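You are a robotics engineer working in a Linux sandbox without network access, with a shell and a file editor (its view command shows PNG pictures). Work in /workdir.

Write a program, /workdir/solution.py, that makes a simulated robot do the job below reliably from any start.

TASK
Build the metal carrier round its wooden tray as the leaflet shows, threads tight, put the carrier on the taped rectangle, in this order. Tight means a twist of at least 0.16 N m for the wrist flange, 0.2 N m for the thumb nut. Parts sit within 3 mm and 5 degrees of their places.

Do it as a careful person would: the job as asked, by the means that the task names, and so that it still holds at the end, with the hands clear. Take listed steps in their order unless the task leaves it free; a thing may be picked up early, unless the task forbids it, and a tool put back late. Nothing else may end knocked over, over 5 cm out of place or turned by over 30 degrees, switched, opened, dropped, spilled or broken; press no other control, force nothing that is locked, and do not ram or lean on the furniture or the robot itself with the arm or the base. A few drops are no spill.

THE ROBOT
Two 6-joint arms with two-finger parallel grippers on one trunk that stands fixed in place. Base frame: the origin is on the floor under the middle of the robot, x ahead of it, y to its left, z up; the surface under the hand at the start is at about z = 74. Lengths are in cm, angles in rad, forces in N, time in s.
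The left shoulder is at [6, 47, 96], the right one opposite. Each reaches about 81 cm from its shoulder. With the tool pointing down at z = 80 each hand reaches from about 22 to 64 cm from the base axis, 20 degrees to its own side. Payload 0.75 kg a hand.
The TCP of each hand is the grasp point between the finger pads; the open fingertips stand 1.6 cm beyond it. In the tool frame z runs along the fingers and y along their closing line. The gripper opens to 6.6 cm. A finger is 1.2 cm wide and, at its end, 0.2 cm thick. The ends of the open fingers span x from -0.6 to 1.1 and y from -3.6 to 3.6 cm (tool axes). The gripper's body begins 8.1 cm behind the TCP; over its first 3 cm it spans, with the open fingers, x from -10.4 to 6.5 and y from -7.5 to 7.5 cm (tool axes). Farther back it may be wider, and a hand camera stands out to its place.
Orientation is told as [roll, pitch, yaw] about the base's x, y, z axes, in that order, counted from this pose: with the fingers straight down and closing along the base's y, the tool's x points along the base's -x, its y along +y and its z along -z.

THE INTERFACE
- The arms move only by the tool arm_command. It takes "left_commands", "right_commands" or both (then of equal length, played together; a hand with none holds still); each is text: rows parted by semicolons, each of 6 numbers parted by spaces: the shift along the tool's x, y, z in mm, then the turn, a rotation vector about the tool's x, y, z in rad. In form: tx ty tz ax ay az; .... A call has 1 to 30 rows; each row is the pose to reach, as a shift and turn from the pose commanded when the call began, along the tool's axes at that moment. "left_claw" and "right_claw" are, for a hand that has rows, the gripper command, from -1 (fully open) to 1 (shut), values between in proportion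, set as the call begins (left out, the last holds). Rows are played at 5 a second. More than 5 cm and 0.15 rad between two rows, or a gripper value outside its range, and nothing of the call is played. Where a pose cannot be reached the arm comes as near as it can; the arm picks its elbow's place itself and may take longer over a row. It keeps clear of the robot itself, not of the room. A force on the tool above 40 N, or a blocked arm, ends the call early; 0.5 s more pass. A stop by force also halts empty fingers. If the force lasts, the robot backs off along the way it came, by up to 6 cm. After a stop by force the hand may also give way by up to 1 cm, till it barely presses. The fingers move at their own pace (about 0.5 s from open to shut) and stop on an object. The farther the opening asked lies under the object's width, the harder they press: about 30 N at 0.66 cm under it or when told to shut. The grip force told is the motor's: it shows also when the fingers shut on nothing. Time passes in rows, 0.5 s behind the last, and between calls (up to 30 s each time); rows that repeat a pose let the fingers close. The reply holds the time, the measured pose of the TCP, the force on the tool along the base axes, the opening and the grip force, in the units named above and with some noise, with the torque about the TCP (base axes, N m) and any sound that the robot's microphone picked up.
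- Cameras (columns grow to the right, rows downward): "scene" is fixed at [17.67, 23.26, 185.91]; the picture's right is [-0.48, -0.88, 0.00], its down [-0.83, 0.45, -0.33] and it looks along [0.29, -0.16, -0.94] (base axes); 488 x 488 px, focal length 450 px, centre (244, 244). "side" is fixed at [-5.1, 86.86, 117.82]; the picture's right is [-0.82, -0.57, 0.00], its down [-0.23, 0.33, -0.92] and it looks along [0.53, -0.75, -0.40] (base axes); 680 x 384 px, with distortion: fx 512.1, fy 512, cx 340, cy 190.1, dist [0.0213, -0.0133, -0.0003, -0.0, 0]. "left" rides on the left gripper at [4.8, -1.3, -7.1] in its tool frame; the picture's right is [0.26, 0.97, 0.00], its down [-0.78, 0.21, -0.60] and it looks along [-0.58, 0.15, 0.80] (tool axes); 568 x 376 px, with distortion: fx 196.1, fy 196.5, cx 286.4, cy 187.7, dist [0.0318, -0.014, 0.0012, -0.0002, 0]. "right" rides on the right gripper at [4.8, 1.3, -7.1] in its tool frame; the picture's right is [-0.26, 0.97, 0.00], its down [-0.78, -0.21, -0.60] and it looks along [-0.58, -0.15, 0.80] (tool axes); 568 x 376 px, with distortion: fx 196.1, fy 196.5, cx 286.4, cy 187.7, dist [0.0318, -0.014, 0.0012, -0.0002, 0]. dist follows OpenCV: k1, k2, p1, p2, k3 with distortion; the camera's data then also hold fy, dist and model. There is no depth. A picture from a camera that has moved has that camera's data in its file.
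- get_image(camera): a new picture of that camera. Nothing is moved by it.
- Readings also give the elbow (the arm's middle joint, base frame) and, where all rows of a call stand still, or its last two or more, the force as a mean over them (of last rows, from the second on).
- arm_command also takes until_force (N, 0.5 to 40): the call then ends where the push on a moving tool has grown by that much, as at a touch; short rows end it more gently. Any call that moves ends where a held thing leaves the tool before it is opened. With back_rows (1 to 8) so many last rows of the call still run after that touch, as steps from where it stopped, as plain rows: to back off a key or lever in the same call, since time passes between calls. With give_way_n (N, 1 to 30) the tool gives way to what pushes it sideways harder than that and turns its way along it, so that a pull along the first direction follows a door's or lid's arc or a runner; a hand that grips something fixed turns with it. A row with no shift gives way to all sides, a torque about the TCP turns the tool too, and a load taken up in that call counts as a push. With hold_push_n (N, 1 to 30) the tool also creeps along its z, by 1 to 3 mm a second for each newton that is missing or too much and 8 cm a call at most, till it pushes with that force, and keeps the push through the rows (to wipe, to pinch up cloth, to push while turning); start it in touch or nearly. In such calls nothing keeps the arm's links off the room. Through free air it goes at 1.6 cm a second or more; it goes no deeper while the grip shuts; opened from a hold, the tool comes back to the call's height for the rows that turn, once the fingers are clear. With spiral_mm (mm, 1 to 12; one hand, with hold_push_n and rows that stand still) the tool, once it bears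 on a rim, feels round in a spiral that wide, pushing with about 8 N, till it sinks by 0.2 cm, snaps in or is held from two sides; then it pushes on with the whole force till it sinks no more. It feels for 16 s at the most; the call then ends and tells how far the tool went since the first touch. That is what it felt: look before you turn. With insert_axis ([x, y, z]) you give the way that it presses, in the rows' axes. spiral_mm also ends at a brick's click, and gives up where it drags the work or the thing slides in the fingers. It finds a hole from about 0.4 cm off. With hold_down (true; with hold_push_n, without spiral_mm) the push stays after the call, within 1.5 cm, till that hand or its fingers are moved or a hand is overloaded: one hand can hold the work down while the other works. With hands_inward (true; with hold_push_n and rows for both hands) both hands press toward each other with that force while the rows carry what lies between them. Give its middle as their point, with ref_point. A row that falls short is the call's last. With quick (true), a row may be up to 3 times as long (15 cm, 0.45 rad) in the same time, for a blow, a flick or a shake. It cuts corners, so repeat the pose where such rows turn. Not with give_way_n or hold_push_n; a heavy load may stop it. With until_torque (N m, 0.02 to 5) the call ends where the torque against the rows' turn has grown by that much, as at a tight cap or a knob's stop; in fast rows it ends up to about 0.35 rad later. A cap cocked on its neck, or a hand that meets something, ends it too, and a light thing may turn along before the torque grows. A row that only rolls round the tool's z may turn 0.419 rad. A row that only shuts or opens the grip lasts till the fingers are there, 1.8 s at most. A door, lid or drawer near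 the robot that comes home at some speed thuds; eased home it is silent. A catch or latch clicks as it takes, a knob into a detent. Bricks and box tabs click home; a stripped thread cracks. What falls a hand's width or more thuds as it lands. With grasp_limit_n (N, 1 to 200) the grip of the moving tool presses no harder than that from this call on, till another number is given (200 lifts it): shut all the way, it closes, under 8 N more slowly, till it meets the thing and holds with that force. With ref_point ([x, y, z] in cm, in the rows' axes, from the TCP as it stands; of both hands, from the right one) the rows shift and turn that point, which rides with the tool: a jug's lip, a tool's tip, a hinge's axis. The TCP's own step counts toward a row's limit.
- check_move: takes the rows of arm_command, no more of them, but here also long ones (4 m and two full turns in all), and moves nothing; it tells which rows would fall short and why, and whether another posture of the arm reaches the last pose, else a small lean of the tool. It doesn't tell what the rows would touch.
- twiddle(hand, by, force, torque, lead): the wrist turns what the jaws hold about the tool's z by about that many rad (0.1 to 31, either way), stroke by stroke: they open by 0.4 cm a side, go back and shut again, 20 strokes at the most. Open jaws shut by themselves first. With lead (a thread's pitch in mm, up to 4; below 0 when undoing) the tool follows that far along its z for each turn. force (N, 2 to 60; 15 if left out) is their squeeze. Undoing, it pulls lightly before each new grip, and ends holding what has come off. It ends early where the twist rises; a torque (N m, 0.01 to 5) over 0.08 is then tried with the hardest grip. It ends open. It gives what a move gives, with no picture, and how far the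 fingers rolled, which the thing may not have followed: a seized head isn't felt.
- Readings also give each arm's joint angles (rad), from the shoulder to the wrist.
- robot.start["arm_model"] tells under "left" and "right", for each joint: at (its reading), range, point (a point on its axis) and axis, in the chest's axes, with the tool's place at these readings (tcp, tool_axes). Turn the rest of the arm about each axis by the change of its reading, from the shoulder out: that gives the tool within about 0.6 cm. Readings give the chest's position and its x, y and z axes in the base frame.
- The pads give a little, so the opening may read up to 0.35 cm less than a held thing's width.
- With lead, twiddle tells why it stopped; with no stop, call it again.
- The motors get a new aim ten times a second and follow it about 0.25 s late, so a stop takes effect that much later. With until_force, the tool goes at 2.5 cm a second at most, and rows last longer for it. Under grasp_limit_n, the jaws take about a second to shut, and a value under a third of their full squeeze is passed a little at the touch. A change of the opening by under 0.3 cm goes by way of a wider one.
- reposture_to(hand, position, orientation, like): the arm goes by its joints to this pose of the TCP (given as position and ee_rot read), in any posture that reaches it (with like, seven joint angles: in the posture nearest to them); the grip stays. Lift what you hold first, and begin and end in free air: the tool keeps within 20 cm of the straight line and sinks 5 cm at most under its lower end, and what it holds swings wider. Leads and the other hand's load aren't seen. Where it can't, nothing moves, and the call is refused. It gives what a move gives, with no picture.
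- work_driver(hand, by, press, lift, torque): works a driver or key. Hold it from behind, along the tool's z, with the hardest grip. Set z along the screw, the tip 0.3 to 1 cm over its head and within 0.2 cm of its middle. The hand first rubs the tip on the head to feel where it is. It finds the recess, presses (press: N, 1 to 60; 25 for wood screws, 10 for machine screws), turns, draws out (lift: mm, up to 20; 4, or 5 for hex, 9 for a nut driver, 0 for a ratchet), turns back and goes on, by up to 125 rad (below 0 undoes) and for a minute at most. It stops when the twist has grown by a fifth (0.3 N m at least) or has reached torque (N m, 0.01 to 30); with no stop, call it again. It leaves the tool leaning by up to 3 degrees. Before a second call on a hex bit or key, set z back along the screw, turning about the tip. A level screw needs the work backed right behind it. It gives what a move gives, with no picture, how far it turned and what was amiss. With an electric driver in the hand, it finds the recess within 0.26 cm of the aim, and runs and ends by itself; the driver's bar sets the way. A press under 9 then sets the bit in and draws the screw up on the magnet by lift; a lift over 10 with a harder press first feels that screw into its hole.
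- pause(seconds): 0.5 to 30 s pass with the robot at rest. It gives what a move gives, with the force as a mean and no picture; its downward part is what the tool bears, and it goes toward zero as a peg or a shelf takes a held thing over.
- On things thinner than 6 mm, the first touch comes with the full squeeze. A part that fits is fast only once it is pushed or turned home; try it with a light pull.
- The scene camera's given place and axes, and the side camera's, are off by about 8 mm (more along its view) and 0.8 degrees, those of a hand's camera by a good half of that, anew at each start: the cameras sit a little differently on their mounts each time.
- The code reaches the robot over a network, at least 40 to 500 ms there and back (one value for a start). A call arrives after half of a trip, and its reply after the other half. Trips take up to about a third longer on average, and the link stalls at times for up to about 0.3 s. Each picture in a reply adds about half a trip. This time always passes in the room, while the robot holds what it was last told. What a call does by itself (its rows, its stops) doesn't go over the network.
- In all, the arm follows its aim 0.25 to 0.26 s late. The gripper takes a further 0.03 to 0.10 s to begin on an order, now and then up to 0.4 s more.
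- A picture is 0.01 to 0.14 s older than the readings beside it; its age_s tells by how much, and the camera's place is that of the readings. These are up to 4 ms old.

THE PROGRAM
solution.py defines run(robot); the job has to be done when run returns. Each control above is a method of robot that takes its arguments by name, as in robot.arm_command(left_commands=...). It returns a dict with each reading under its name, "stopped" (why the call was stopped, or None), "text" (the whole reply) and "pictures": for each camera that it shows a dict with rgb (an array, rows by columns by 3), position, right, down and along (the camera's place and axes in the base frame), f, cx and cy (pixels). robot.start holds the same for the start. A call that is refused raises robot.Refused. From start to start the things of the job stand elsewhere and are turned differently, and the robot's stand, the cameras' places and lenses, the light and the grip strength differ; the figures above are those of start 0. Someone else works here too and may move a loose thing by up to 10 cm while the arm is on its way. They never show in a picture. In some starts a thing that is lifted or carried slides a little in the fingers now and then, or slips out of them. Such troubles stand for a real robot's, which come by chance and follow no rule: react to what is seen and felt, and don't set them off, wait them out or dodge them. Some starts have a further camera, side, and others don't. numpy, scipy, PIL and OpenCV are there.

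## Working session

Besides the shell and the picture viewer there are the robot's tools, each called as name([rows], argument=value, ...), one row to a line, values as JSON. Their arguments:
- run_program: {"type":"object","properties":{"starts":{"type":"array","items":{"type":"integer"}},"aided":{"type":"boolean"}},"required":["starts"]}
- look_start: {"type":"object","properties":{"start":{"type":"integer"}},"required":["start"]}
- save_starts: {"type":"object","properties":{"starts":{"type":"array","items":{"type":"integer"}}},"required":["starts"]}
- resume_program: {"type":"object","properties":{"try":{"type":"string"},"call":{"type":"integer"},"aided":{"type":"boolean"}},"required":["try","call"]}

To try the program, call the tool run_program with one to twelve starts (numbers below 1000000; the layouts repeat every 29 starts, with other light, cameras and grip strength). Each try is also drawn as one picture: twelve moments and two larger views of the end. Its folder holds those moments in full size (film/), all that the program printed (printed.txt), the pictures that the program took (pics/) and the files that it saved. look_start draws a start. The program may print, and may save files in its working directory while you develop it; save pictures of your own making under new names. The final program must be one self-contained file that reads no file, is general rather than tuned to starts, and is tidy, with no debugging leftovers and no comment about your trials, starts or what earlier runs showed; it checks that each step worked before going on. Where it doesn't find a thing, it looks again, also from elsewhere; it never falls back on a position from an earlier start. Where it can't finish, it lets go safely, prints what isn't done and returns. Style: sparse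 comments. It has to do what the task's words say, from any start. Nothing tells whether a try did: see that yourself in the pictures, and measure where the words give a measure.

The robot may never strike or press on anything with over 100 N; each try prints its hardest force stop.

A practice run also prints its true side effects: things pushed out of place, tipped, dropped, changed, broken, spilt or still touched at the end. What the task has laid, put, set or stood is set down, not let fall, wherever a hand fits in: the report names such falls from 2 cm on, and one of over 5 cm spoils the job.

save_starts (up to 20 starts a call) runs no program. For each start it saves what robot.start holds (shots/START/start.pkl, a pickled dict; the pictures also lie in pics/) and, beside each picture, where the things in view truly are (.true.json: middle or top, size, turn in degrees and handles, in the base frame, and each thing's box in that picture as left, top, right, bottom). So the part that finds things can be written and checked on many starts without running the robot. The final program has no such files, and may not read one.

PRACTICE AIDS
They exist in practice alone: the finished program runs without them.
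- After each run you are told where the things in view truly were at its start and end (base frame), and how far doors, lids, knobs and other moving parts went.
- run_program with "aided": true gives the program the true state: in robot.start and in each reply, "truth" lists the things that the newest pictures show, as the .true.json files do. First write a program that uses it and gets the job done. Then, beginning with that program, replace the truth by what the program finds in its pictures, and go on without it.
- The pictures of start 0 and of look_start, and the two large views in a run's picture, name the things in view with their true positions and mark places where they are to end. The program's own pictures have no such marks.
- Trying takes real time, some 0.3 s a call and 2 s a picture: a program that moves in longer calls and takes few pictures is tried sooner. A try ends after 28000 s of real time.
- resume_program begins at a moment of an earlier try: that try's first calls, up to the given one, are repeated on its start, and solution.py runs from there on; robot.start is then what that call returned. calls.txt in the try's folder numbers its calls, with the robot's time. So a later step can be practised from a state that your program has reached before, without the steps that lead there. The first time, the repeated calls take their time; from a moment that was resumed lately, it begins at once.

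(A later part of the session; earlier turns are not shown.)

run_program(starts=[0,2,5,7,11,13,16,19,21,24,26,28], aided=true)

```text
start 0: the program ran to its end; ended at 700 s after 397 calls; force stops 0; side effects: none; picture: runs/019_start0/film.png
truly, at the start (base frame, cm): carrier middle [54.1, -7.6, 82.9], turned -179.0 degrees; short wooden tray middle [44.3, 31.0, 75.1], turned -81.0 degrees; inert cartridge middle [37.3, 48.4, 75.4], turned 9.0 degrees; inert cartridge middle [40.7, 48.8, 75.4], turned 9.0 degrees; inert cartridge middle [44.1, 49.2, 75.4], turned 9.0 degrees; inert cartridge middle [47.5, 49.6, 75.4], turned 9.0 degrees; inert cartridge middle [50.8, 50.0, 75.4], turned 9.0 degrees; pierced side plate middle [60.0, 34.4, 82.5], turned -1.0 degrees; pierced side plate middle [65.0, 34.4, 82.5], turned -1.0 degrees; air cylinder head middle [62.8, -31.5, 76.3], turned 17.0 degrees; thumb nut middle [46.8, 6.9, 74.7], turned -142.0 degrees; thumb nut middle [54.6, 9.2, 74.7], turned -163.0 degrees; wrist flange middle [63.7, 46.6, 75.8], turned 170.0 degrees; blue air coupler middle [75.8, 36.5, 75.4], turned 75.0 degrees; blue air coupler middle [54.9, 16.5, 75.4], turned -84.0 degrees; taped rectangle top [47.5, -28.5, 74.0], turned -90.0 degrees
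truly, at the end (base frame, cm): carrier middle [43.9, 25.2, 82.9], turned -104.0 degrees; short wooden tray middle [44.8, 25.1, 75.5], turned -104.0 degrees; inert cartridge middle [44.7, 24.9, 75.7], turned -12.0 degrees; inert cartridge middle [51.6, 23.2, 75.7], turned 163.0 degrees; inert cartridge middle [48.0, 24.2, 75.7], turned 169.0 degrees; inert cartridge middle [41.4, 25.8, 75.7], turned -15.0 degrees; inert cartridge middle [38.5, 26.7, 75.7], turned -11.0 degrees; pierced side plate middle [52.2, 33.6, 83.5], turned -50.0 degrees; pierced side plate middle [65.8, 36.7, 82.5], turned -11.0 degrees; air cylinder head middle [62.8, -31.5, 76.3], turned 17.0 degrees; thumb nut middle [56.4, 48.2, 74.7], turned -111.0 degrees; thumb nut middle [56.5, 54.2, 74.7], turned 175.0 degrees; wrist flange middle [63.7, 46.6, 75.8], turned 170.0 degrees; blue air coupler middle [75.8, 36.5, 75.4], turned 75.0 degrees; blue air coupler middle [56.5, 59.8, 75.4], turned -55.0 degrees; taped rectangle top [47.5, -28.5, 74.0], turned -90.0 degrees

    f=getattr(cls,name); setattr(cls,name,lambda self,*a,**k:h(f,self,*a,**k))
                                                             ~^^^^^^^^^^^^^^^
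  File "solution.py", line 2974, in _
    r=f(B,things,seat,*a); say('* installed',seat.thing.name,mm(seat.miss(seat.thing)),loc(seat.thing)); return r
  File "solution.py", line 2596, in install
    self.lodge(thing, seat)
    ~~~~~~~~~~^^^^^^^^^^^^^
  File "solution.py", line 3052, in lodge2
    B.park(arm); B.picture(B.scene); raise RuntimeError('stop')
                                     ^^^^^^^^^^^^^^^^^^^^^^^^^^
RuntimeError: stop

[397 699s p118] real 862 cpu 53

start 2: the program ran to its end; ended at 566 s after 316 calls; force stops 0; side effects: none; picture: runs/019_start2/film.png
truly, at the start (base frame, cm): carrier middle [48.6, 1.0, 82.9], turned -97.0 degrees; short wooden tray middle [39.7, 27.0, 75.1], turned -80.0 degrees; inert cartridge middle [34.1, 47.7, 75.4], turned 3.0 degrees; inert cartridge middle [37.5, 47.7, 75.4], turned 3.0 degrees; inert cartridge middle [40.9, 47.8, 75.4], turned 3.0 degrees; inert cartridge middle [44.3, 47.8, 75.4], turned 3.0 degrees; inert cartridge middle [47.7, 47.8, 75.4], turned 3.0 degrees; pierced side plate middle [55.0, 41.6, 82.5], turned 5.0 degrees; pierced side plate middle [60.0, 42.0, 82.5], turned 5.0 degrees; air cylinder head middle [61.5, -37.1, 76.3], turned 64.0 degrees; thumb nut middle [31.2, 6.7, 74.7], turned 127.0 degrees; thumb nut middle [48.9, -22.5, 74.7], turned -116.0 degrees; wrist flange middle [65.4, 15.6, 75.8], turned -71.0 degrees; blue air coupler middle [55.1, 29.7, 75.4], turned 150.0 degrees; blue air coupler middle [63.7, -1.8, 75.4], turned -78.0 degrees; taped rectangle top [42.5, -28.5, 74.0], turned -90.0 degrees
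truly, at the end (base frame, cm): carrier middle [39.1, 22.8, 82.9], turned -100.0 degrees; short wooden tray middle [39.7, 22.6, 75.5], turned 80.0 degrees; inert cartridge middle [34.2, 47.7, 75.4], turned 3.0 degrees; inert cartridge middle [33.2, 23.5, 75.7], turned -7.0 degrees; inert cartridge middle [36.4, 23.0, 75.7], turned -171.0 degrees; inert cartridge middle [45.7, 37.3, 75.0], turned -92.0 degrees; inert cartridge middle [37.5, 43.6, 75.4], turned -6.0 degrees; pierced side plate middle [55.0, 41.6, 82.5], turned 5.0 degrees; pierced side plate middle [60.0, 42.0, 82.5], turned 5.0 degrees; air cylinder head middle [61.5, -37.1, 76.3], turned 64.0 degrees; thumb nut middle [28.7, 2.6, 74.7], turned 124.0 degrees; thumb nut middle [48.9, -22.5, 74.7], turned -116.0 degrees; wrist flange middle [65.4, 15.6, 75.8], turned -71.0 degrees; blue air coupler middle [55.1, 29.7, 75.4], turned 150.0 degrees; blue air coupler middle [63.7, -1.8, 75.4], turned -78.0 degrees; taped rectangle top [42.5, -28.5, 74.0], turned -90.0 degrees
lambda>
    f=getattr(cls,name); setattr(cls,name,lambda self,*a,**k:h(f,self,*a,**k))
                                                             ~^^^^^^^^^^^^^^^
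  File "solution.py", line 2974, in _
    r=f(B,things,seat,*a); say('* installed',seat.thing.name,mm(seat.miss(seat.thing)),loc(seat.thing)); return r
  File "solution.py", line 2594, in install
    self.fetch(things, seat)
    ~~~~~~~~~~^^^^^^^^^^^^^^
  File "solution.py", line 2423, in fetch
    raise Trouble(f"the {things[0].name} cannot be brought to its place")
<run_path>.Trouble: the cartridge cannot be brought to its place

[316 566s p102] real 734 cpu 66

start 5: the program ran to its end; ended at 774 s after 395 calls; force stops 0; side effects: none; picture: runs/019_start5/film.png
truly, at the start (base frame, cm): carrier middle [54.9, -4.8, 82.9], turned -173.0 degrees; short wooden tray middle [44.7, 30.4, 75.1], turned -95.0 degrees; inert cartridge middle [38.8, 50.7, 75.4], turned -9.0 degrees; inert cartridge middle [42.1, 50.0, 75.4], turned -9.0 degrees; inert cartridge middle [45.5, 49.2, 75.4], turned -9.0 degrees; inert cartridge middle [48.8, 48.5, 75.4], turned -9.0 degrees; inert cartridge middle [52.1, 47.8, 75.4], turned -9.0 degrees; pierced side plate middle [59.2, 44.5, 82.5], turned 4.0 degrees; pierced side plate middle [64.2, 44.8, 82.5], turned 4.0 degrees; air cylinder head middle [64.1, -32.4, 76.3], turned 32.0 degrees; thumb nut middle [36.6, 1.2, 74.7], turned 133.0 degrees; thumb nut middle [45.5, -25.2, 74.7], turned -144.0 degrees; wrist flange middle [44.9, 14.0, 75.8], turned 95.0 degrees; blue air coupler middle [64.7, 30.3, 75.4], turned 160.0 degrees; blue air coupler middle [65.4, 16.1, 75.4], turned -90.0 degrees; taped rectangle top [47.5, -28.5, 74.0], turned -90.0 degrees
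truly, at the end (base frame, cm): carrier middle [44.5, 24.4, 82.9], turned -115.0 degrees; short wooden tray middle [45.2, 24.1, 75.5], turned -115.0 degrees; inert cartridge middle [39.3, 26.9, 75.7], turned -23.0 degrees; inert cartridge middle [41.9, 25.5, 75.7], turned -26.0 degrees; inert cartridge middle [45.4, 24.0, 75.7], turned -22.0 degrees; inert cartridge middle [48.2, 22.8, 75.7], turned 157.0 degrees; inert cartridge middle [51.6, 21.1, 75.7], turned 152.0 degrees; pierced side plate middle [48.5, 31.4, 81.9], turned -115.0 degrees; pierced side plate middle [54.7, 19.6, 76.3], turned -25.0 degrees; air cylinder head middle [64.1, -32.4, 76.3], turned 32.0 degrees; thumb nut middle [34.8, -1.0, 74.7], turned 127.0 degrees; thumb nut middle [45.5, -25.2, 74.7], turned -144.0 degrees; wrist flange middle [34.3, 39.0, 75.8], turned 95.0 degrees; blue air coupler middle [64.7, 30.3, 75.4], turned 160.0 degrees; blue air coupler middle [65.4, 16.1, 75.4], turned -90.0 degrees; taped rectangle top [47.5, -28.5, 74.0], turned -90.0 degrees

    f=getattr(cls,name); setattr(cls,name,lambda self,*a,**k:h(f,self,*a,**k))
                                                             ~^^^^^^^^^^^^^^^
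  File "solution.py", line 2974, in _
    r=f(B,things,seat,*a); say('* installed',seat.thing.name,mm(seat.miss(seat.thing)),loc(seat.thing)); return r
  File "solution.py", line 2596, in install
    self.lodge(thing, seat)
    ~~~~~~~~~~^^^^^^^^^^^^^
  File "solution.py", line 3052, in lodge2
    B.park(arm); B.picture(B.scene); raise RuntimeError('stop')
                                     ^^^^^^^^^^^^^^^^^^^^^^^^^^
RuntimeError: stop

[395 773s p124] real 900 cpu 58

start 7: the program ran to its end; ended at 622 s after 332 calls; force stops 0; side effects: none; picture: runs/019_start7/film.png
truly, at the start (base frame, cm): carrier middle [47.6, -7.2, 82.9], turned -8.0 degrees; short wooden tray middle [38.9, 18.9, 75.1], turned -81.0 degrees; inert cartridge middle [32.4, 40.0, 75.4], turned -2.0 degrees; inert cartridge middle [35.8, 39.7, 75.4], turned -2.0 degrees; inert cartridge middle [39.1, 39.4, 75.4], turned -2.0 degrees; inert cartridge middle [42.5, 39.1, 75.4], turned -2.0 degrees; inert cartridge middle [45.9, 38.8, 75.4], turned -2.0 degrees; pierced side plate middle [54.2, 30.9, 82.5], turned -1.0 degrees; pierced side plate middle [59.2, 30.7, 82.5], turned -1.0 degrees; air cylinder head middle [71.7, -37.2, 76.3], turned 19.0 degrees; thumb nut middle [27.8, -5.6, 74.7], turned 83.0 degrees; thumb nut middle [46.3, -37.7, 74.7], turned -99.0 degrees; wrist flange middle [53.1, 13.2, 75.8], turned -158.0 degrees; blue air coupler middle [59.8, 16.5, 75.4], turned -7.0 degrees; blue air coupler middle [64.5, 8.4, 75.4], turned -31.0 degrees; taped rectangle top [42.5, -38.5, 74.0], turned -90.0 degrees
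truly, at the end (base frame, cm): carrier middle [38.4, 14.2, 82.9], turned 49.0 degrees; short wooden tray middle [37.7, 14.6, 75.5], turned -131.0 degrees; inert cartridge middle [37.9, 14.7, 75.7], turned -40.0 degrees; inert cartridge middle [42.8, 10.1, 75.7], turned 141.0 degrees; inert cartridge middle [40.3, 12.2, 75.7], turned -40.0 degrees; inert cartridge middle [32.9, 18.9, 75.7], turned 142.0 degrees; inert cartridge middle [35.4, 16.7, 75.7], turned -38.0 degrees; pierced side plate middle [52.8, 12.3, 75.9], turned 162.0 degrees; pierced side plate middle [59.2, 30.7, 82.5], turned -1.0 degrees; air cylinder head middle [71.7, -37.2, 76.3], turned 19.0 degrees; thumb nut middle [27.8, -5.6, 74.7], turned 83.0 degrees; thumb nut middle [46.3, -37.7, 74.7], turned -99.0 degrees; wrist flange middle [28.6, 26.7, 75.8], turned 28.0 degrees; blue air coupler middle [59.8, 16.5, 75.4], turned -7.0 degrees; blue air coupler middle [64.5, 8.4, 75.4], turned -31.0 degrees; taped rectangle top [42.5, -38.5, 74.0], turned -90.0 degrees

    f=getattr(cls,name); setattr(cls,name,lambda self,*a,**k:h(f,self,*a,**k))
                                                             ~^^^^^^^^^^^^^^^
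  File "solution.py", line 2974, in _
    r=f(B,things,seat,*a); say('* installed',seat.thing.name,mm(seat.miss(seat.thing)),loc(seat.thing)); return r
  File "solution.py", line 2596, in install
    self.lodge(thing, seat)
    ~~~~~~~~~~^^^^^^^^^^^^^
  File "solution.py", line 3052, in lodge2
    B.park(arm); B.picture(B.scene); raise RuntimeError('stop')
                                     ^^^^^^^^^^^^^^^^^^^^^^^^^^
RuntimeError: stop

[332 622s p102] real 756 cpu 51

start 11: the program ran to its end; ended at 759 s after 421 calls; force stops 0; side effects: none; picture: runs/019_start11/film.png
truly, at the start (base frame, cm): carrier middle [41.0, -8.5, 82.9], turned -90.0 degrees; short wooden tray middle [36.1, 14.1, 75.1], turned -89.0 degrees; inert cartridge middle [26.4, 32.9, 75.4], turned 9.0 degrees; inert cartridge middle [29.8, 33.3, 75.4], turned 9.0 degrees; inert cartridge middle [33.2, 33.7, 75.4], turned 9.0 degrees; inert cartridge middle [36.6, 34.1, 75.4], turned 9.0 degrees; inert cartridge middle [39.9, 34.5, 75.4], turned 9.0 degrees; pierced side plate middle [51.4, 17.4, 82.5], turned -6.0 degrees; pierced side plate middle [56.4, 16.8, 82.5], turned -6.0 degrees; air cylinder head middle [40.6, -36.8, 76.3], turned 39.0 degrees; thumb nut middle [25.7, -15.4, 74.7], turned -13.0 degrees; thumb nut middle [57.8, -6.5, 74.7], turned -141.0 degrees; wrist flange middle [58.8, 3.8, 75.8], turned 138.0 degrees; blue air coupler middle [64.0, -13.2, 75.4], turned -74.0 degrees; blue air coupler middle [68.4, 22.0, 75.4], turned -84.0 degrees; taped rectangle top [37.5, -43.5, 74.0], turned -90.0 degrees
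truly, at the end (base frame, cm): carrier middle [33.3, 9.4, 82.9], turned -126.0 degrees; short wooden tray middle [34.0, 9.0, 75.5], turned -126.0 degrees; inert cartridge middle [29.4, 12.9, 76.3], turned 133.0 degrees; inert cartridge middle [29.9, 33.2, 75.4], turned 9.0 degrees; inert cartridge middle [27.0, 30.7, 75.9], turned -135.0 degrees; inert cartridge middle [36.7, 34.0, 75.4], turned 9.0 degrees; inert cartridge middle [40.1, 34.4, 75.4], turned 9.0 degrees; pierced side plate middle [52.6, 17.2, 82.5], turned 2.0 degrees; pierced side plate middle [57.6, 17.3, 82.5], turned 2.0 degrees; air cylinder head middle [40.6, -36.8, 76.3], turned 39.0 degrees; thumb nut middle [44.5, 24.1, 74.7], turned 166.0 degrees; thumb nut middle [57.8, -6.5, 74.7], turned -141.0 degrees; wrist flange middle [58.8, 3.8, 75.8], turned 138.0 degrees; blue air coupler middle [64.0, -13.2, 75.4], turned -74.0 degrees; blue air coupler middle [68.4, 22.0, 75.4], turned -84.0 degrees; taped rectangle top [37.5, -43.5, 74.0], turned -90.0 degrees
 self,*a,**k:h(f,self,*a,**k))
                                                             ~^^^^^^^^^^^^^^^
  File "solution.py", line 2974, in _
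    r=f(B,things,seat,*a); say('* installed',seat.thing.name,mm(seat.miss(seat.thing)),loc(seat.thing)); return r
  File "solution.py", line 2596, in install
    self.lodge(thing, seat)
    ~~~~~~~~~~^^^^^^^^^^^^^
  File "solution.py", line 3053, in lodge2
    B.check_hold(arm)
    ~~~~~~~~~~~~^^^^^
  File "solution.py", line 1598, in check_hold
    raise Trouble(f"the {thing.name} has slipped out")
<run_path>.Trouble: the cartridge has slipped out

[421 759s p132] real 1030 cpu 80

start 13: the program ran to its end; ended at 731 s after 426 calls; force stops 0; side effects: none; picture: runs/019_start13/film.png
truly, at the start (base frame, cm): carrier middle [52.3, -4.2, 82.9], turned -3.0 degrees; short wooden tray middle [38.9, 18.1, 75.1], turned -84.0 degrees; inert cartridge middle [33.7, 37.3, 75.4], turned -2.0 degrees; inert cartridge middle [37.1, 37.0, 75.4], turned -2.0 degrees; inert cartridge middle [40.5, 36.7, 75.4], turned -2.0 degrees; inert cartridge middle [43.8, 36.4, 75.4], turned -2.0 degrees; inert cartridge middle [47.2, 36.1, 75.4], turned -2.0 degrees; pierced side plate middle [54.1, 33.3, 82.5], turned -1.0 degrees; pierced side plate middle [59.1, 33.2, 82.5], turned -1.0 degrees; air cylinder head middle [41.3, -42.3, 76.3], turned 10.0 degrees; thumb nut middle [39.2, -20.0, 74.7], turned 86.0 degrees; thumb nut middle [40.4, -27.1, 74.7], turned 159.0 degrees; wrist flange middle [60.2, 12.5, 75.8], turned 161.0 degrees; blue air coupler middle [60.8, 19.6, 75.4], turned 31.0 degrees; blue air coupler middle [75.6, 32.6, 75.4], turned 108.0 degrees; taped rectangle top [42.5, -38.5, 74.0], turned -90.0 degrees
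truly, at the end (base frame, cm): carrier middle [39.3, 12.1, 82.9], turned 40.0 degrees; short wooden tray middle [38.8, 12.6, 75.5], turned -140.0 degrees; inert cartridge middle [39.0, 12.6, 75.7], turned 131.0 degrees; inert cartridge middle [41.1, 9.9, 75.7], turned 125.0 degrees; inert cartridge middle [43.1, 7.4, 75.7], turned 131.0 degrees; inert cartridge middle [36.5, 15.5, 75.7], turned 127.0 degrees; inert cartridge middle [34.7, 17.6, 75.7], turned 132.0 degrees; pierced side plate middle [32.7, 7.5, 81.9], turned -140.0 degrees; pierced side plate middle [51.0, 20.7, 81.8], turned 14.0 degrees; air cylinder head middle [41.3, -42.3, 76.3], turned 10.0 degrees; thumb nut middle [39.2, -20.0, 74.7], turned 86.0 degrees; thumb nut middle [40.4, -27.1, 74.7], turned 159.0 degrees; wrist flange middle [55.2, 46.0, 75.8], turned 104.0 degrees; blue air coupler middle [60.8, 19.6, 75.4], turned 31.0 degrees; blue air coupler middle [75.6, 32.6, 75.4], turned 108.0 degrees; taped rectangle top [42.5, -38.5, 74.0], turned -90.0 degrees

    f=getattr(cls,name); setattr(cls,name,lambda self,*a,**k:h(f,self,*a,**k))
                                                             ~^^^^^^^^^^^^^^^
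  File "solution.py", line 2974, in _
    r=f(B,things,seat,*a); say('* installed',seat.thing.name,mm(seat.miss(seat.thing)),loc(seat.thing)); return r
  File "solution.py", line 2596, in install
    self.lodge(thing, seat)
    ~~~~~~~~~~^^^^^^^^^^^^^
  File "solution.py", line 3052, in lodge2
    B.park(arm); B.picture(B.scene); raise RuntimeError('stop')
                                     ^^^^^^^^^^^^^^^^^^^^^^^^^^
RuntimeError: stop

[426 731s p121] real 891 cpu 58

start 16: the program ran to its end; ended at 804 s after 434 calls; force stops 0; side effects: none; picture: runs/019_start16/film.png
truly, at the start (base frame, cm): carrier middle [38.3, -15.9, 82.9], turned -93.0 degrees; short wooden tray middle [36.6, 15.7, 75.1], turned -87.0 degrees; inert cartridge middle [28.9, 41.7, 75.4], turned -7.0 degrees; inert cartridge middle [32.2, 41.1, 75.4], turned -7.0 degrees; inert cartridge middle [35.6, 40.5, 75.4], turned -7.0 degrees; inert cartridge middle [38.9, 40.0, 75.4], turned -7.0 degrees; inert cartridge middle [42.3, 39.4, 75.4], turned -7.0 degrees; pierced side plate middle [52.4, 34.6, 82.5], turned -16.0 degrees; pierced side plate middle [57.2, 33.2, 82.5], turned -16.0 degrees; air cylinder head middle [58.0, -25.7, 76.3], turned -79.0 degrees; thumb nut middle [23.5, -13.7, 74.7], turned 89.0 degrees; thumb nut middle [56.0, 1.2, 74.7], turned 41.0 degrees; wrist flange middle [57.8, 14.4, 75.8], turned -133.0 degrees; blue air coupler middle [70.0, 28.9, 75.4], turned 0.0 degrees; blue air coupler middle [59.7, -11.1, 75.4], turned -150.0 degrees; taped rectangle top [37.5, -38.5, 74.0], turned -90.0 degrees
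truly, at the end (base frame, cm): carrier middle [33.1, 16.4, 82.9], turned -91.0 degrees; short wooden tray middle [34.0, 16.4, 75.5], turned -91.0 degrees; inert cartridge middle [37.7, 16.2, 75.7], turned -4.0 degrees; inert cartridge middle [34.3, 16.4, 75.7], turned 177.0 degrees; inert cartridge middle [27.2, 16.4, 75.7], turned 2.0 degrees; inert cartridge middle [30.5, 16.3, 75.7], turned -178.0 degrees; inert cartridge middle [40.5, 16.1, 75.7], turned -1.0 degrees; pierced side plate middle [34.0, 24.5, 81.9], turned -91.0 degrees; pierced side plate middle [35.4, 15.6, 77.0], turned 39.0 degrees; air cylinder head middle [58.0, -25.7, 76.3], turned -79.0 degrees; thumb nut middle [23.5, -13.7, 74.7], turned 89.0 degrees; thumb nut middle [56.0, 1.2, 74.7], turned 41.0 degrees; wrist flange middle [57.8, 14.4, 75.8], turned -133.0 degrees; blue air coupler middle [70.0, 28.9, 75.4], turned 0.0 degrees; blue air coupler middle [59.7, -11.1, 75.4], turned -150.0 degrees; taped rectangle top [37.5, -38.5, 74.0], turned -90.0 degrees

    f=getattr(cls,name); setattr(cls,name,lambda self,*a,**k:h(f,self,*a,**k))
                                                             ~^^^^^^^^^^^^^^^
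  File "solution.py", line 2974, in _
    r=f(B,things,seat,*a); say('* installed',seat.thing.name,mm(seat.miss(seat.thing)),loc(seat.thing)); return r
  File "solution.py", line 2596, in install
    self.lodge(thing, seat)
    ~~~~~~~~~~^^^^^^^^^^^^^
  File "solution.py", line 3052, in lodge2
    B.park(arm); B.picture(B.scene); raise RuntimeError('stop')
                                     ^^^^^^^^^^^^^^^^^^^^^^^^^^
RuntimeError: stop

[434 803s p138] real 977 cpu 64

start 19: the program ran to its end; ended at 964 s after 587 calls; force stops 0; side effects: none; picture: runs/019_start19/film.png
truly, at the start (base frame, cm): carrier middle [44.9, -38.9, 82.9], turned -10.0 degrees; short wooden tray middle [40.5, 13.5, 75.1], turned -93.0 degrees; inert cartridge middle [33.3, 35.9, 75.4], turned -18.0 degrees; inert cartridge middle [36.5, 34.7, 75.4], turned -18.0 degrees; inert cartridge middle [39.7, 33.5, 75.4], turned -18.0 degrees; inert cartridge middle [42.9, 32.3, 75.4], turned -18.0 degrees; inert cartridge middle [46.1, 31.1, 75.4], turned -18.0 degrees; pierced side plate middle [57.8, 17.7, 82.5], turned -19.0 degrees; pierced side plate middle [62.5, 16.0, 82.5], turned -19.0 degrees; air cylinder head middle [72.6, -50.4, 76.3], turned 60.0 degrees; thumb nut middle [41.7, -7.7, 74.7], turned 36.0 degrees; thumb nut middle [58.0, -23.6, 74.7], turned 0.0 degrees; wrist flange middle [35.9, -1.0, 75.8], turned -46.0 degrees; blue air coupler middle [52.3, -20.6, 75.4], turned -43.0 degrees; blue air coupler middle [51.7, 2.7, 75.4], turned 101.0 degrees; taped rectangle top [42.5, -43.5, 74.0], turned -90.0 degrees
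truly, at the end (base frame, cm): carrier middle [38.8, 7.5, 82.9], turned 46.0 degrees; short wooden tray middle [38.4, 7.9, 75.5], turned -134.0 degrees; inert cartridge middle [38.5, 7.9, 75.7], turned 139.0 degrees; inert cartridge middle [33.2, 12.7, 75.7], turned 137.0 degrees; inert cartridge middle [43.4, 3.0, 75.7], turned 137.0 degrees; inert cartridge middle [36.2, 10.2, 75.7], turned -37.0 degrees; inert cartridge middle [34.9, 11.7, 76.3], turned 146.0 degrees; pierced side plate middle [57.8, 17.7, 82.5], turned -19.0 degrees; pierced side plate middle [62.5, 16.0, 82.5], turned -19.0 degrees; air cylinder head middle [72.6, -50.4, 76.3], turned 60.0 degrees; thumb nut middle [31.0, 24.9, 74.7], turned 40.0 degrees; thumb nut middle [60.6, -13.2, 74.7], turned -22.0 degrees; wrist flange middle [50.9, 24.8, 75.8], turned -18.0 degrees; blue air coupler middle [28.8, 20.9, 75.4], turned -74.0 degrees; blue air coupler middle [53.0, 30.5, 75.4], turned -139.0 degrees; taped rectangle top [42.5, -43.5, 74.0], turned -90.0 degrees
lambda>
    f=getattr(cls,name); setattr(cls,name,lambda self,*a,**k:h(f,self,*a,**k))
                                                             ~^^^^^^^^^^^^^^^
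  File "solution.py", line 2974, in _
    r=f(B,things,seat,*a); say('* installed',seat.thing.name,mm(seat.miss(seat.thing)),loc(seat.thing)); return r
  File "solution.py", line 2594, in install
    self.fetch(things, seat)
    ~~~~~~~~~~^^^^^^^^^^^^^^
  File "solution.py", line 2423, in fetch
    raise Trouble(f"the {things[0].name} cannot be brought to its place")
<run_path>.Trouble: the cartridge cannot be brought to its place

[587 964s p175] real 1269 cpu 93

start 21: the program ran to its end; ended at 430 s after 242 calls; force stops 7, the hardest at 46 N; side effects: fr round1 is still touched; fr round4 is still touched; picture: runs/019_start21/film.png
truly, at the start (base frame, cm): carrier middle [53.0, -15.0, 82.9], turned 92.0 degrees; short wooden tray middle [38.4, 13.6, 75.1], turned -82.0 degrees; inert cartridge middle [32.6, 33.6, 75.4], turned -3.0 degrees; inert cartridge middle [36.0, 33.2, 75.4], turned -3.0 degrees; inert cartridge middle [39.4, 32.9, 75.4], turned -3.0 degrees; inert cartridge middle [42.8, 32.5, 75.4], turned -3.0 degrees; inert cartridge middle [46.2, 32.1, 75.4], turned -3.0 degrees; pierced side plate middle [54.1, 26.3, 82.5], turned 3.0 degrees; pierced side plate middle [59.1, 26.6, 82.5], turned 3.0 degrees; air cylinder head middle [59.8, -45.8, 76.3], turned -96.0 degrees; thumb nut middle [41.0, -42.0, 74.7], turned -53.0 degrees; thumb nut middle [32.7, -12.3, 74.7], turned 27.0 degrees; wrist flange middle [60.2, 6.3, 75.8], turned -75.0 degrees; blue air coupler middle [70.9, 29.4, 75.4], turned 161.0 degrees; blue air coupler middle [66.1, 9.2, 75.4], turned -139.0 degrees; taped rectangle top [42.5, -43.5, 74.0], turned -90.0 degrees
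truly, at the end (base frame, cm): carrier middle [38.5, 10.0, 82.9], turned -137.0 degrees; short wooden tray middle [39.1, 9.5, 75.5], turned -138.0 degrees; inert cartridge middle [32.8, 33.4, 75.4], turned -3.0 degrees; inert cartridge middle [36.0, 32.9, 75.4], turned -2.0 degrees; inert cartridge middle [39.7, 32.7, 75.4], turned 2.0 degrees; inert cartridge middle [42.9, 32.4, 75.4], turned -3.0 degrees; inert cartridge middle [37.3, 29.1, 76.0], turned 177.0 degrees; pierced side plate middle [54.1, 26.3, 82.5], turned 3.0 degrees; pierced side plate middle [59.1, 26.6, 82.5], turned 3.0 degrees; air cylinder head middle [59.8, -45.8, 76.3], turned -96.0 degrees; thumb nut middle [41.0, -42.0, 74.7], turned -53.0 degrees; thumb nut middle [52.7, 37.8, 74.7], turned -26.0 degrees; wrist flange middle [60.2, 6.3, 75.8], turned -75.0 degrees; blue air coupler middle [70.9, 29.4, 75.4], turned 161.0 degrees; blue air coupler middle [66.1, 9.2, 75.4], turned -139.0 degrees; taped rectangle top [42.5, -43.5, 74.0], turned -90.0 degrees
ng,grip,*a,**k); say('  taken',ff(arm),'inhand',mm(thing.rel.minus(grip.held.inv)) if thing.period and thing.name!='cartridge' else np.round(thing.rel(grip.held(grip.pad))-grip.pad,2),loc(thing)); return r
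  File "solution.py", line 1930, in take
    self.grasp(arm, thing, grip)
    ~~~~~~~~~~^^^^^^^^^^^^^^^^^^
  File "solution.py", line 1916, in grasp
    self.come_to(arm, thing, grip)
    ~~~~~~~~~~~~^^^^^^^^^^^^^^^^^^
  File "solution.py", line 1909, in come_to
    raise Trouble(f"the fingers do not get round the {thing.name}")
<run_path>.Trouble: the fingers do not get round the cartridge

[242 429s p72] real 536 cpu 39

start 24: the program ran to its end; ended at 789 s after 483 calls; force stops 0; side effects: none; picture: runs/019_start24/film.png
truly, at the start (base frame, cm): carrier middle [45.2, -6.5, 82.9], turned -88.0 degrees; short wooden tray middle [39.5, 17.7, 75.1], turned -86.0 degrees; inert cartridge middle [31.6, 35.7, 75.4], turned 14.0 degrees; inert cartridge middle [34.9, 36.3, 75.4], turned 14.0 degrees; inert cartridge middle [38.3, 37.0, 75.4], turned 14.0 degrees; inert cartridge middle [41.6, 37.6, 75.4], turned 14.0 degrees; inert cartridge middle [44.9, 38.3, 75.4], turned 14.0 degrees; pierced side plate middle [58.6, 34.6, 82.5], turned 5.0 degrees; pierced side plate middle [63.6, 35.0, 82.5], turned 5.0 degrees; air cylinder head middle [64.0, -49.6, 76.3], turned 127.0 degrees; thumb nut middle [29.9, -2.1, 74.7], turned -30.0 degrees; thumb nut middle [60.7, -29.4, 74.7], turned -174.0 degrees; wrist flange middle [64.2, -11.6, 75.8], turned -119.0 degrees; blue air coupler middle [66.8, 16.5, 75.4], turned -71.0 degrees; blue air coupler middle [58.5, 5.2, 75.4], turned -63.0 degrees; taped rectangle top [42.5, -38.5, 74.0], turned -90.0 degrees
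truly, at the end (base frame, cm): carrier middle [38.9, 13.5, 82.9], turned -132.0 degrees; short wooden tray middle [39.5, 12.9, 75.5], turned -132.0 degrees; inert cartridge middle [18.3, 0.7, 5.5], turned -146.0 degrees; inert cartridge middle [41.9, 10.5, 75.7], turned 138.0 degrees; inert cartridge middle [34.3, 17.5, 75.7], turned 138.0 degrees; inert cartridge middle [39.6, 13.0, 75.7], turned 142.0 degrees; inert cartridge middle [37.0, 15.1, 75.7], turned 135.0 degrees; pierced side plate middle [58.6, 34.6, 82.5], turned 5.0 degrees; pierced side plate middle [63.6, 35.0, 82.5], turned 5.0 degrees; air cylinder head middle [64.0, -49.6, 76.3], turned 127.0 degrees; thumb nut middle [50.5, 24.9, 74.7], turned 37.0 degrees; thumb nut middle [60.7, -29.4, 74.7], turned -174.0 degrees; wrist flange middle [64.2, -11.6, 75.8], turned -119.0 degrees; blue air coupler middle [66.8, 16.5, 75.4], turned -71.0 degrees; blue air coupler middle [58.5, 5.2, 75.4], turned -63.0 degrees; taped rectangle top [42.5, -38.5, 74.0], turned -90.0 degrees
hing,grip,*a,**k); say('  taken',ff(arm),'inhand',mm(thing.rel.minus(grip.held.inv)) if thing.period and thing.name!='cartridge' else np.round(thing.rel(grip.held(grip.pad))-grip.pad,2),loc(thing)); return r
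  File "solution.py", line 1930, in take
    self.grasp(arm, thing, grip)
    ~~~~~~~~~~^^^^^^^^^^^^^^^^^^
  File "solution.py", line 1916, in grasp
    self.come_to(arm, thing, grip)
    ~~~~~~~~~~~~^^^^^^^^^^^^^^^^^^
  File "solution.py", line 1899, in come_to
    raise Trouble(f"the {thing.name} has to be taken another way")
<run_path>.Trouble: the cartridge has to be taken another way

[483 789s p168] real 1075 cpu 106

start 26: the program ran to its end; ended at 1564 s after 878 calls; force stops 0; side effects: none; picture: runs/019_start26/film.png
truly, at the start (base frame, cm): carrier middle [46.1, -5.9, 82.9], turned -133.0 degrees; short wooden tray middle [34.6, 21.3, 75.1], turned -94.0 degrees; inert cartridge middle [28.0, 41.1, 75.4], turned 18.0 degrees; inert cartridge middle [31.3, 42.0, 75.4], turned 18.0 degrees; inert cartridge middle [34.6, 42.8, 75.4], turned 18.0 degrees; inert cartridge middle [37.9, 43.7, 75.4], turned 18.0 degrees; inert cartridge middle [41.2, 44.6, 75.4], turned 18.0 degrees; pierced side plate middle [49.5, 33.8, 82.5], turned -4.0 degrees; pierced side plate middle [54.4, 33.4, 82.5], turned -4.0 degrees; air cylinder head middle [51.7, -45.2, 76.3], turned 140.0 degrees; thumb nut middle [65.8, 7.3, 74.7], turned 78.0 degrees; thumb nut middle [23.0, -25.7, 74.7], turned 157.0 degrees; wrist flange middle [55.8, 19.5, 75.8], turned -164.0 degrees; blue air coupler middle [63.2, 28.9, 75.4], turned 71.0 degrees; blue air coupler middle [26.5, 3.0, 75.4], turned 97.0 degrees; taped rectangle top [37.5, -33.5, 74.0], turned -90.0 degrees
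truly, at the end (base frame, cm): carrier middle [36.3, 14.1, 82.9], turned -137.0 degrees; short wooden tray middle [36.7, 13.8, 75.5], turned 43.0 degrees; inert cartridge middle [32.0, 18.6, 75.7], turned -47.0 degrees; inert cartridge middle [27.9, 40.7, 75.4], turned -163.0 degrees; inert cartridge middle [34.3, 42.6, 75.4], turned 20.0 degrees; inert cartridge middle [36.5, 13.9, 75.7], turned 134.0 degrees; inert cartridge middle [34.2, 16.3, 75.7], turned 138.0 degrees; pierced side plate middle [49.5, 33.8, 82.5], turned -4.0 degrees; pierced side plate middle [54.4, 33.4, 82.5], turned -4.0 degrees; air cylinder head middle [51.7, -45.2, 76.3], turned 140.0 degrees; thumb nut middle [65.8, 7.3, 74.7], turned 78.0 degrees; thumb nut middle [23.0, -25.7, 74.7], turned 157.0 degrees; wrist flange middle [55.8, 19.5, 75.8], turned -164.0 degrees; blue air coupler middle [63.2, 28.9, 75.4], turned 71.0 degrees; blue air coupler middle [24.2, -0.7, 75.4], turned -170.0 degrees; taped rectangle top [37.5, -33.5, 74.0], turned -90.0 degrees
.fill(self.cartridges, self.grooves)
    ~~~~~~~~~^^^^^^^^^^^^^^^^^^^^^^^^^^^^^^^
  File "solution.py", line 2732, in fill
    self.persist(self.install, [t for t in things if not self.built(t)], seat)
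    ~~~~~~~~~~~~^^^^^^^^^^^^^^^^^^^^^^^^^^^^^^^^^^^^^^^^^^^^^^^^^^^^^^^^^^^^^^
  File "solution.py", line 2722, in persist
    self.recover(trouble)
    ~~~~~~~~~~~~^^^^^^^^^
  File "solution.py", line 3035, in rec
    if D.cpu>16 or D.t>1500: say('* TROUBLE',trouble); raise RuntimeError('stop')
                                                       ^^^^^^^^^^^^^^^^^^^^^^^^^^
RuntimeError: stop

[878 1564s p232] real 2089 cpu 105

start 28: the program ran to its end; ended at 1567 s after 893 calls; force stops 2, the hardest at 47 N; side effects: none; picture: runs/019_start28/film.png
truly, at the start (base frame, cm): carrier middle [35.4, -0.6, 82.9], turned -93.0 degrees; short wooden tray middle [34.8, 22.6, 75.1], turned -90.0 degrees; inert cartridge middle [29.7, 41.2, 75.4], turned -1.0 degrees; inert cartridge middle [33.1, 41.0, 75.4], turned -1.0 degrees; inert cartridge middle [36.5, 40.8, 75.4], turned -1.0 degrees; inert cartridge middle [39.9, 40.6, 75.4], turned -1.0 degrees; inert cartridge middle [43.3, 40.4, 75.4], turned -1.0 degrees; pierced side plate middle [50.5, 26.5, 82.5], turned -1.0 degrees; pierced side plate middle [55.5, 26.4, 82.5], turned -1.0 degrees; air cylinder head middle [62.7, -43.1, 76.3], turned 84.0 degrees; thumb nut middle [39.7, -21.7, 74.7], turned 91.0 degrees; thumb nut middle [32.3, -20.3, 74.7], turned 93.0 degrees; wrist flange middle [75.8, 35.0, 75.8], turned -51.0 degrees; blue air coupler middle [63.1, 31.7, 75.4], turned 76.0 degrees; blue air coupler middle [66.1, 21.1, 75.4], turned 25.0 degrees; taped rectangle top [37.5, -33.5, 74.0], turned -90.0 degrees
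truly, at the end (base frame, cm): carrier middle [37.6, 17.3, 82.9], turned -95.0 degrees; short wooden tray middle [38.5, 17.1, 75.5], turned -95.0 degrees; inert cartridge middle [31.4, 17.7, 75.7], turned -4.0 degrees; inert cartridge middle [35.0, 17.2, 75.7], turned -8.0 degrees; inert cartridge middle [38.3, 17.1, 75.7], turned -5.0 degrees; inert cartridge middle [42.1, 16.6, 75.7], turned 172.0 degrees; inert cartridge middle [30.5, 41.2, 75.4], turned -180.0 degrees; pierced side plate middle [51.6, 26.6, 82.5], turned 2.0 degrees; pierced side plate middle [56.6, 26.8, 82.5], turned 2.0 degrees; air cylinder head middle [62.7, -43.1, 76.3], turned 84.0 degrees; thumb nut middle [39.7, -21.7, 74.7], turned 91.0 degrees; thumb nut middle [32.3, -20.3, 74.7], turned 93.0 degrees; wrist flange middle [75.8, 35.0, 75.8], turned -51.0 degrees; blue air coupler middle [63.1, 31.7, 75.4], turned 76.0 degrees; blue air coupler middle [66.1, 21.1, 75.4], turned 25.0 degrees; taped rectangle top [37.5, -33.5, 74.0], turned -90.0 degrees
.fill(self.cartridges, self.grooves)
    ~~~~~~~~~^^^^^^^^^^^^^^^^^^^^^^^^^^^^^^^
  File "solution.py", line 2732, in fill
    self.persist(self.install, [t for t in things if not self.built(t)], seat)
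    ~~~~~~~~~~~~^^^^^^^^^^^^^^^^^^^^^^^^^^^^^^^^^^^^^^^^^^^^^^^^^^^^^^^^^^^^^^
  File "solution.py", line 2722, in persist
    self.recover(trouble)
    ~~~~~~~~~~~~^^^^^^^^^
  File "solution.py", line 3035, in rec
    if D.cpu>16 or D.t>1500: say('* TROUBLE',trouble); raise RuntimeError('stop')
                                                       ^^^^^^^^^^^^^^^^^^^^^^^^^^
RuntimeError: stop

[893 1567s p258] real 2129 cpu 121
```

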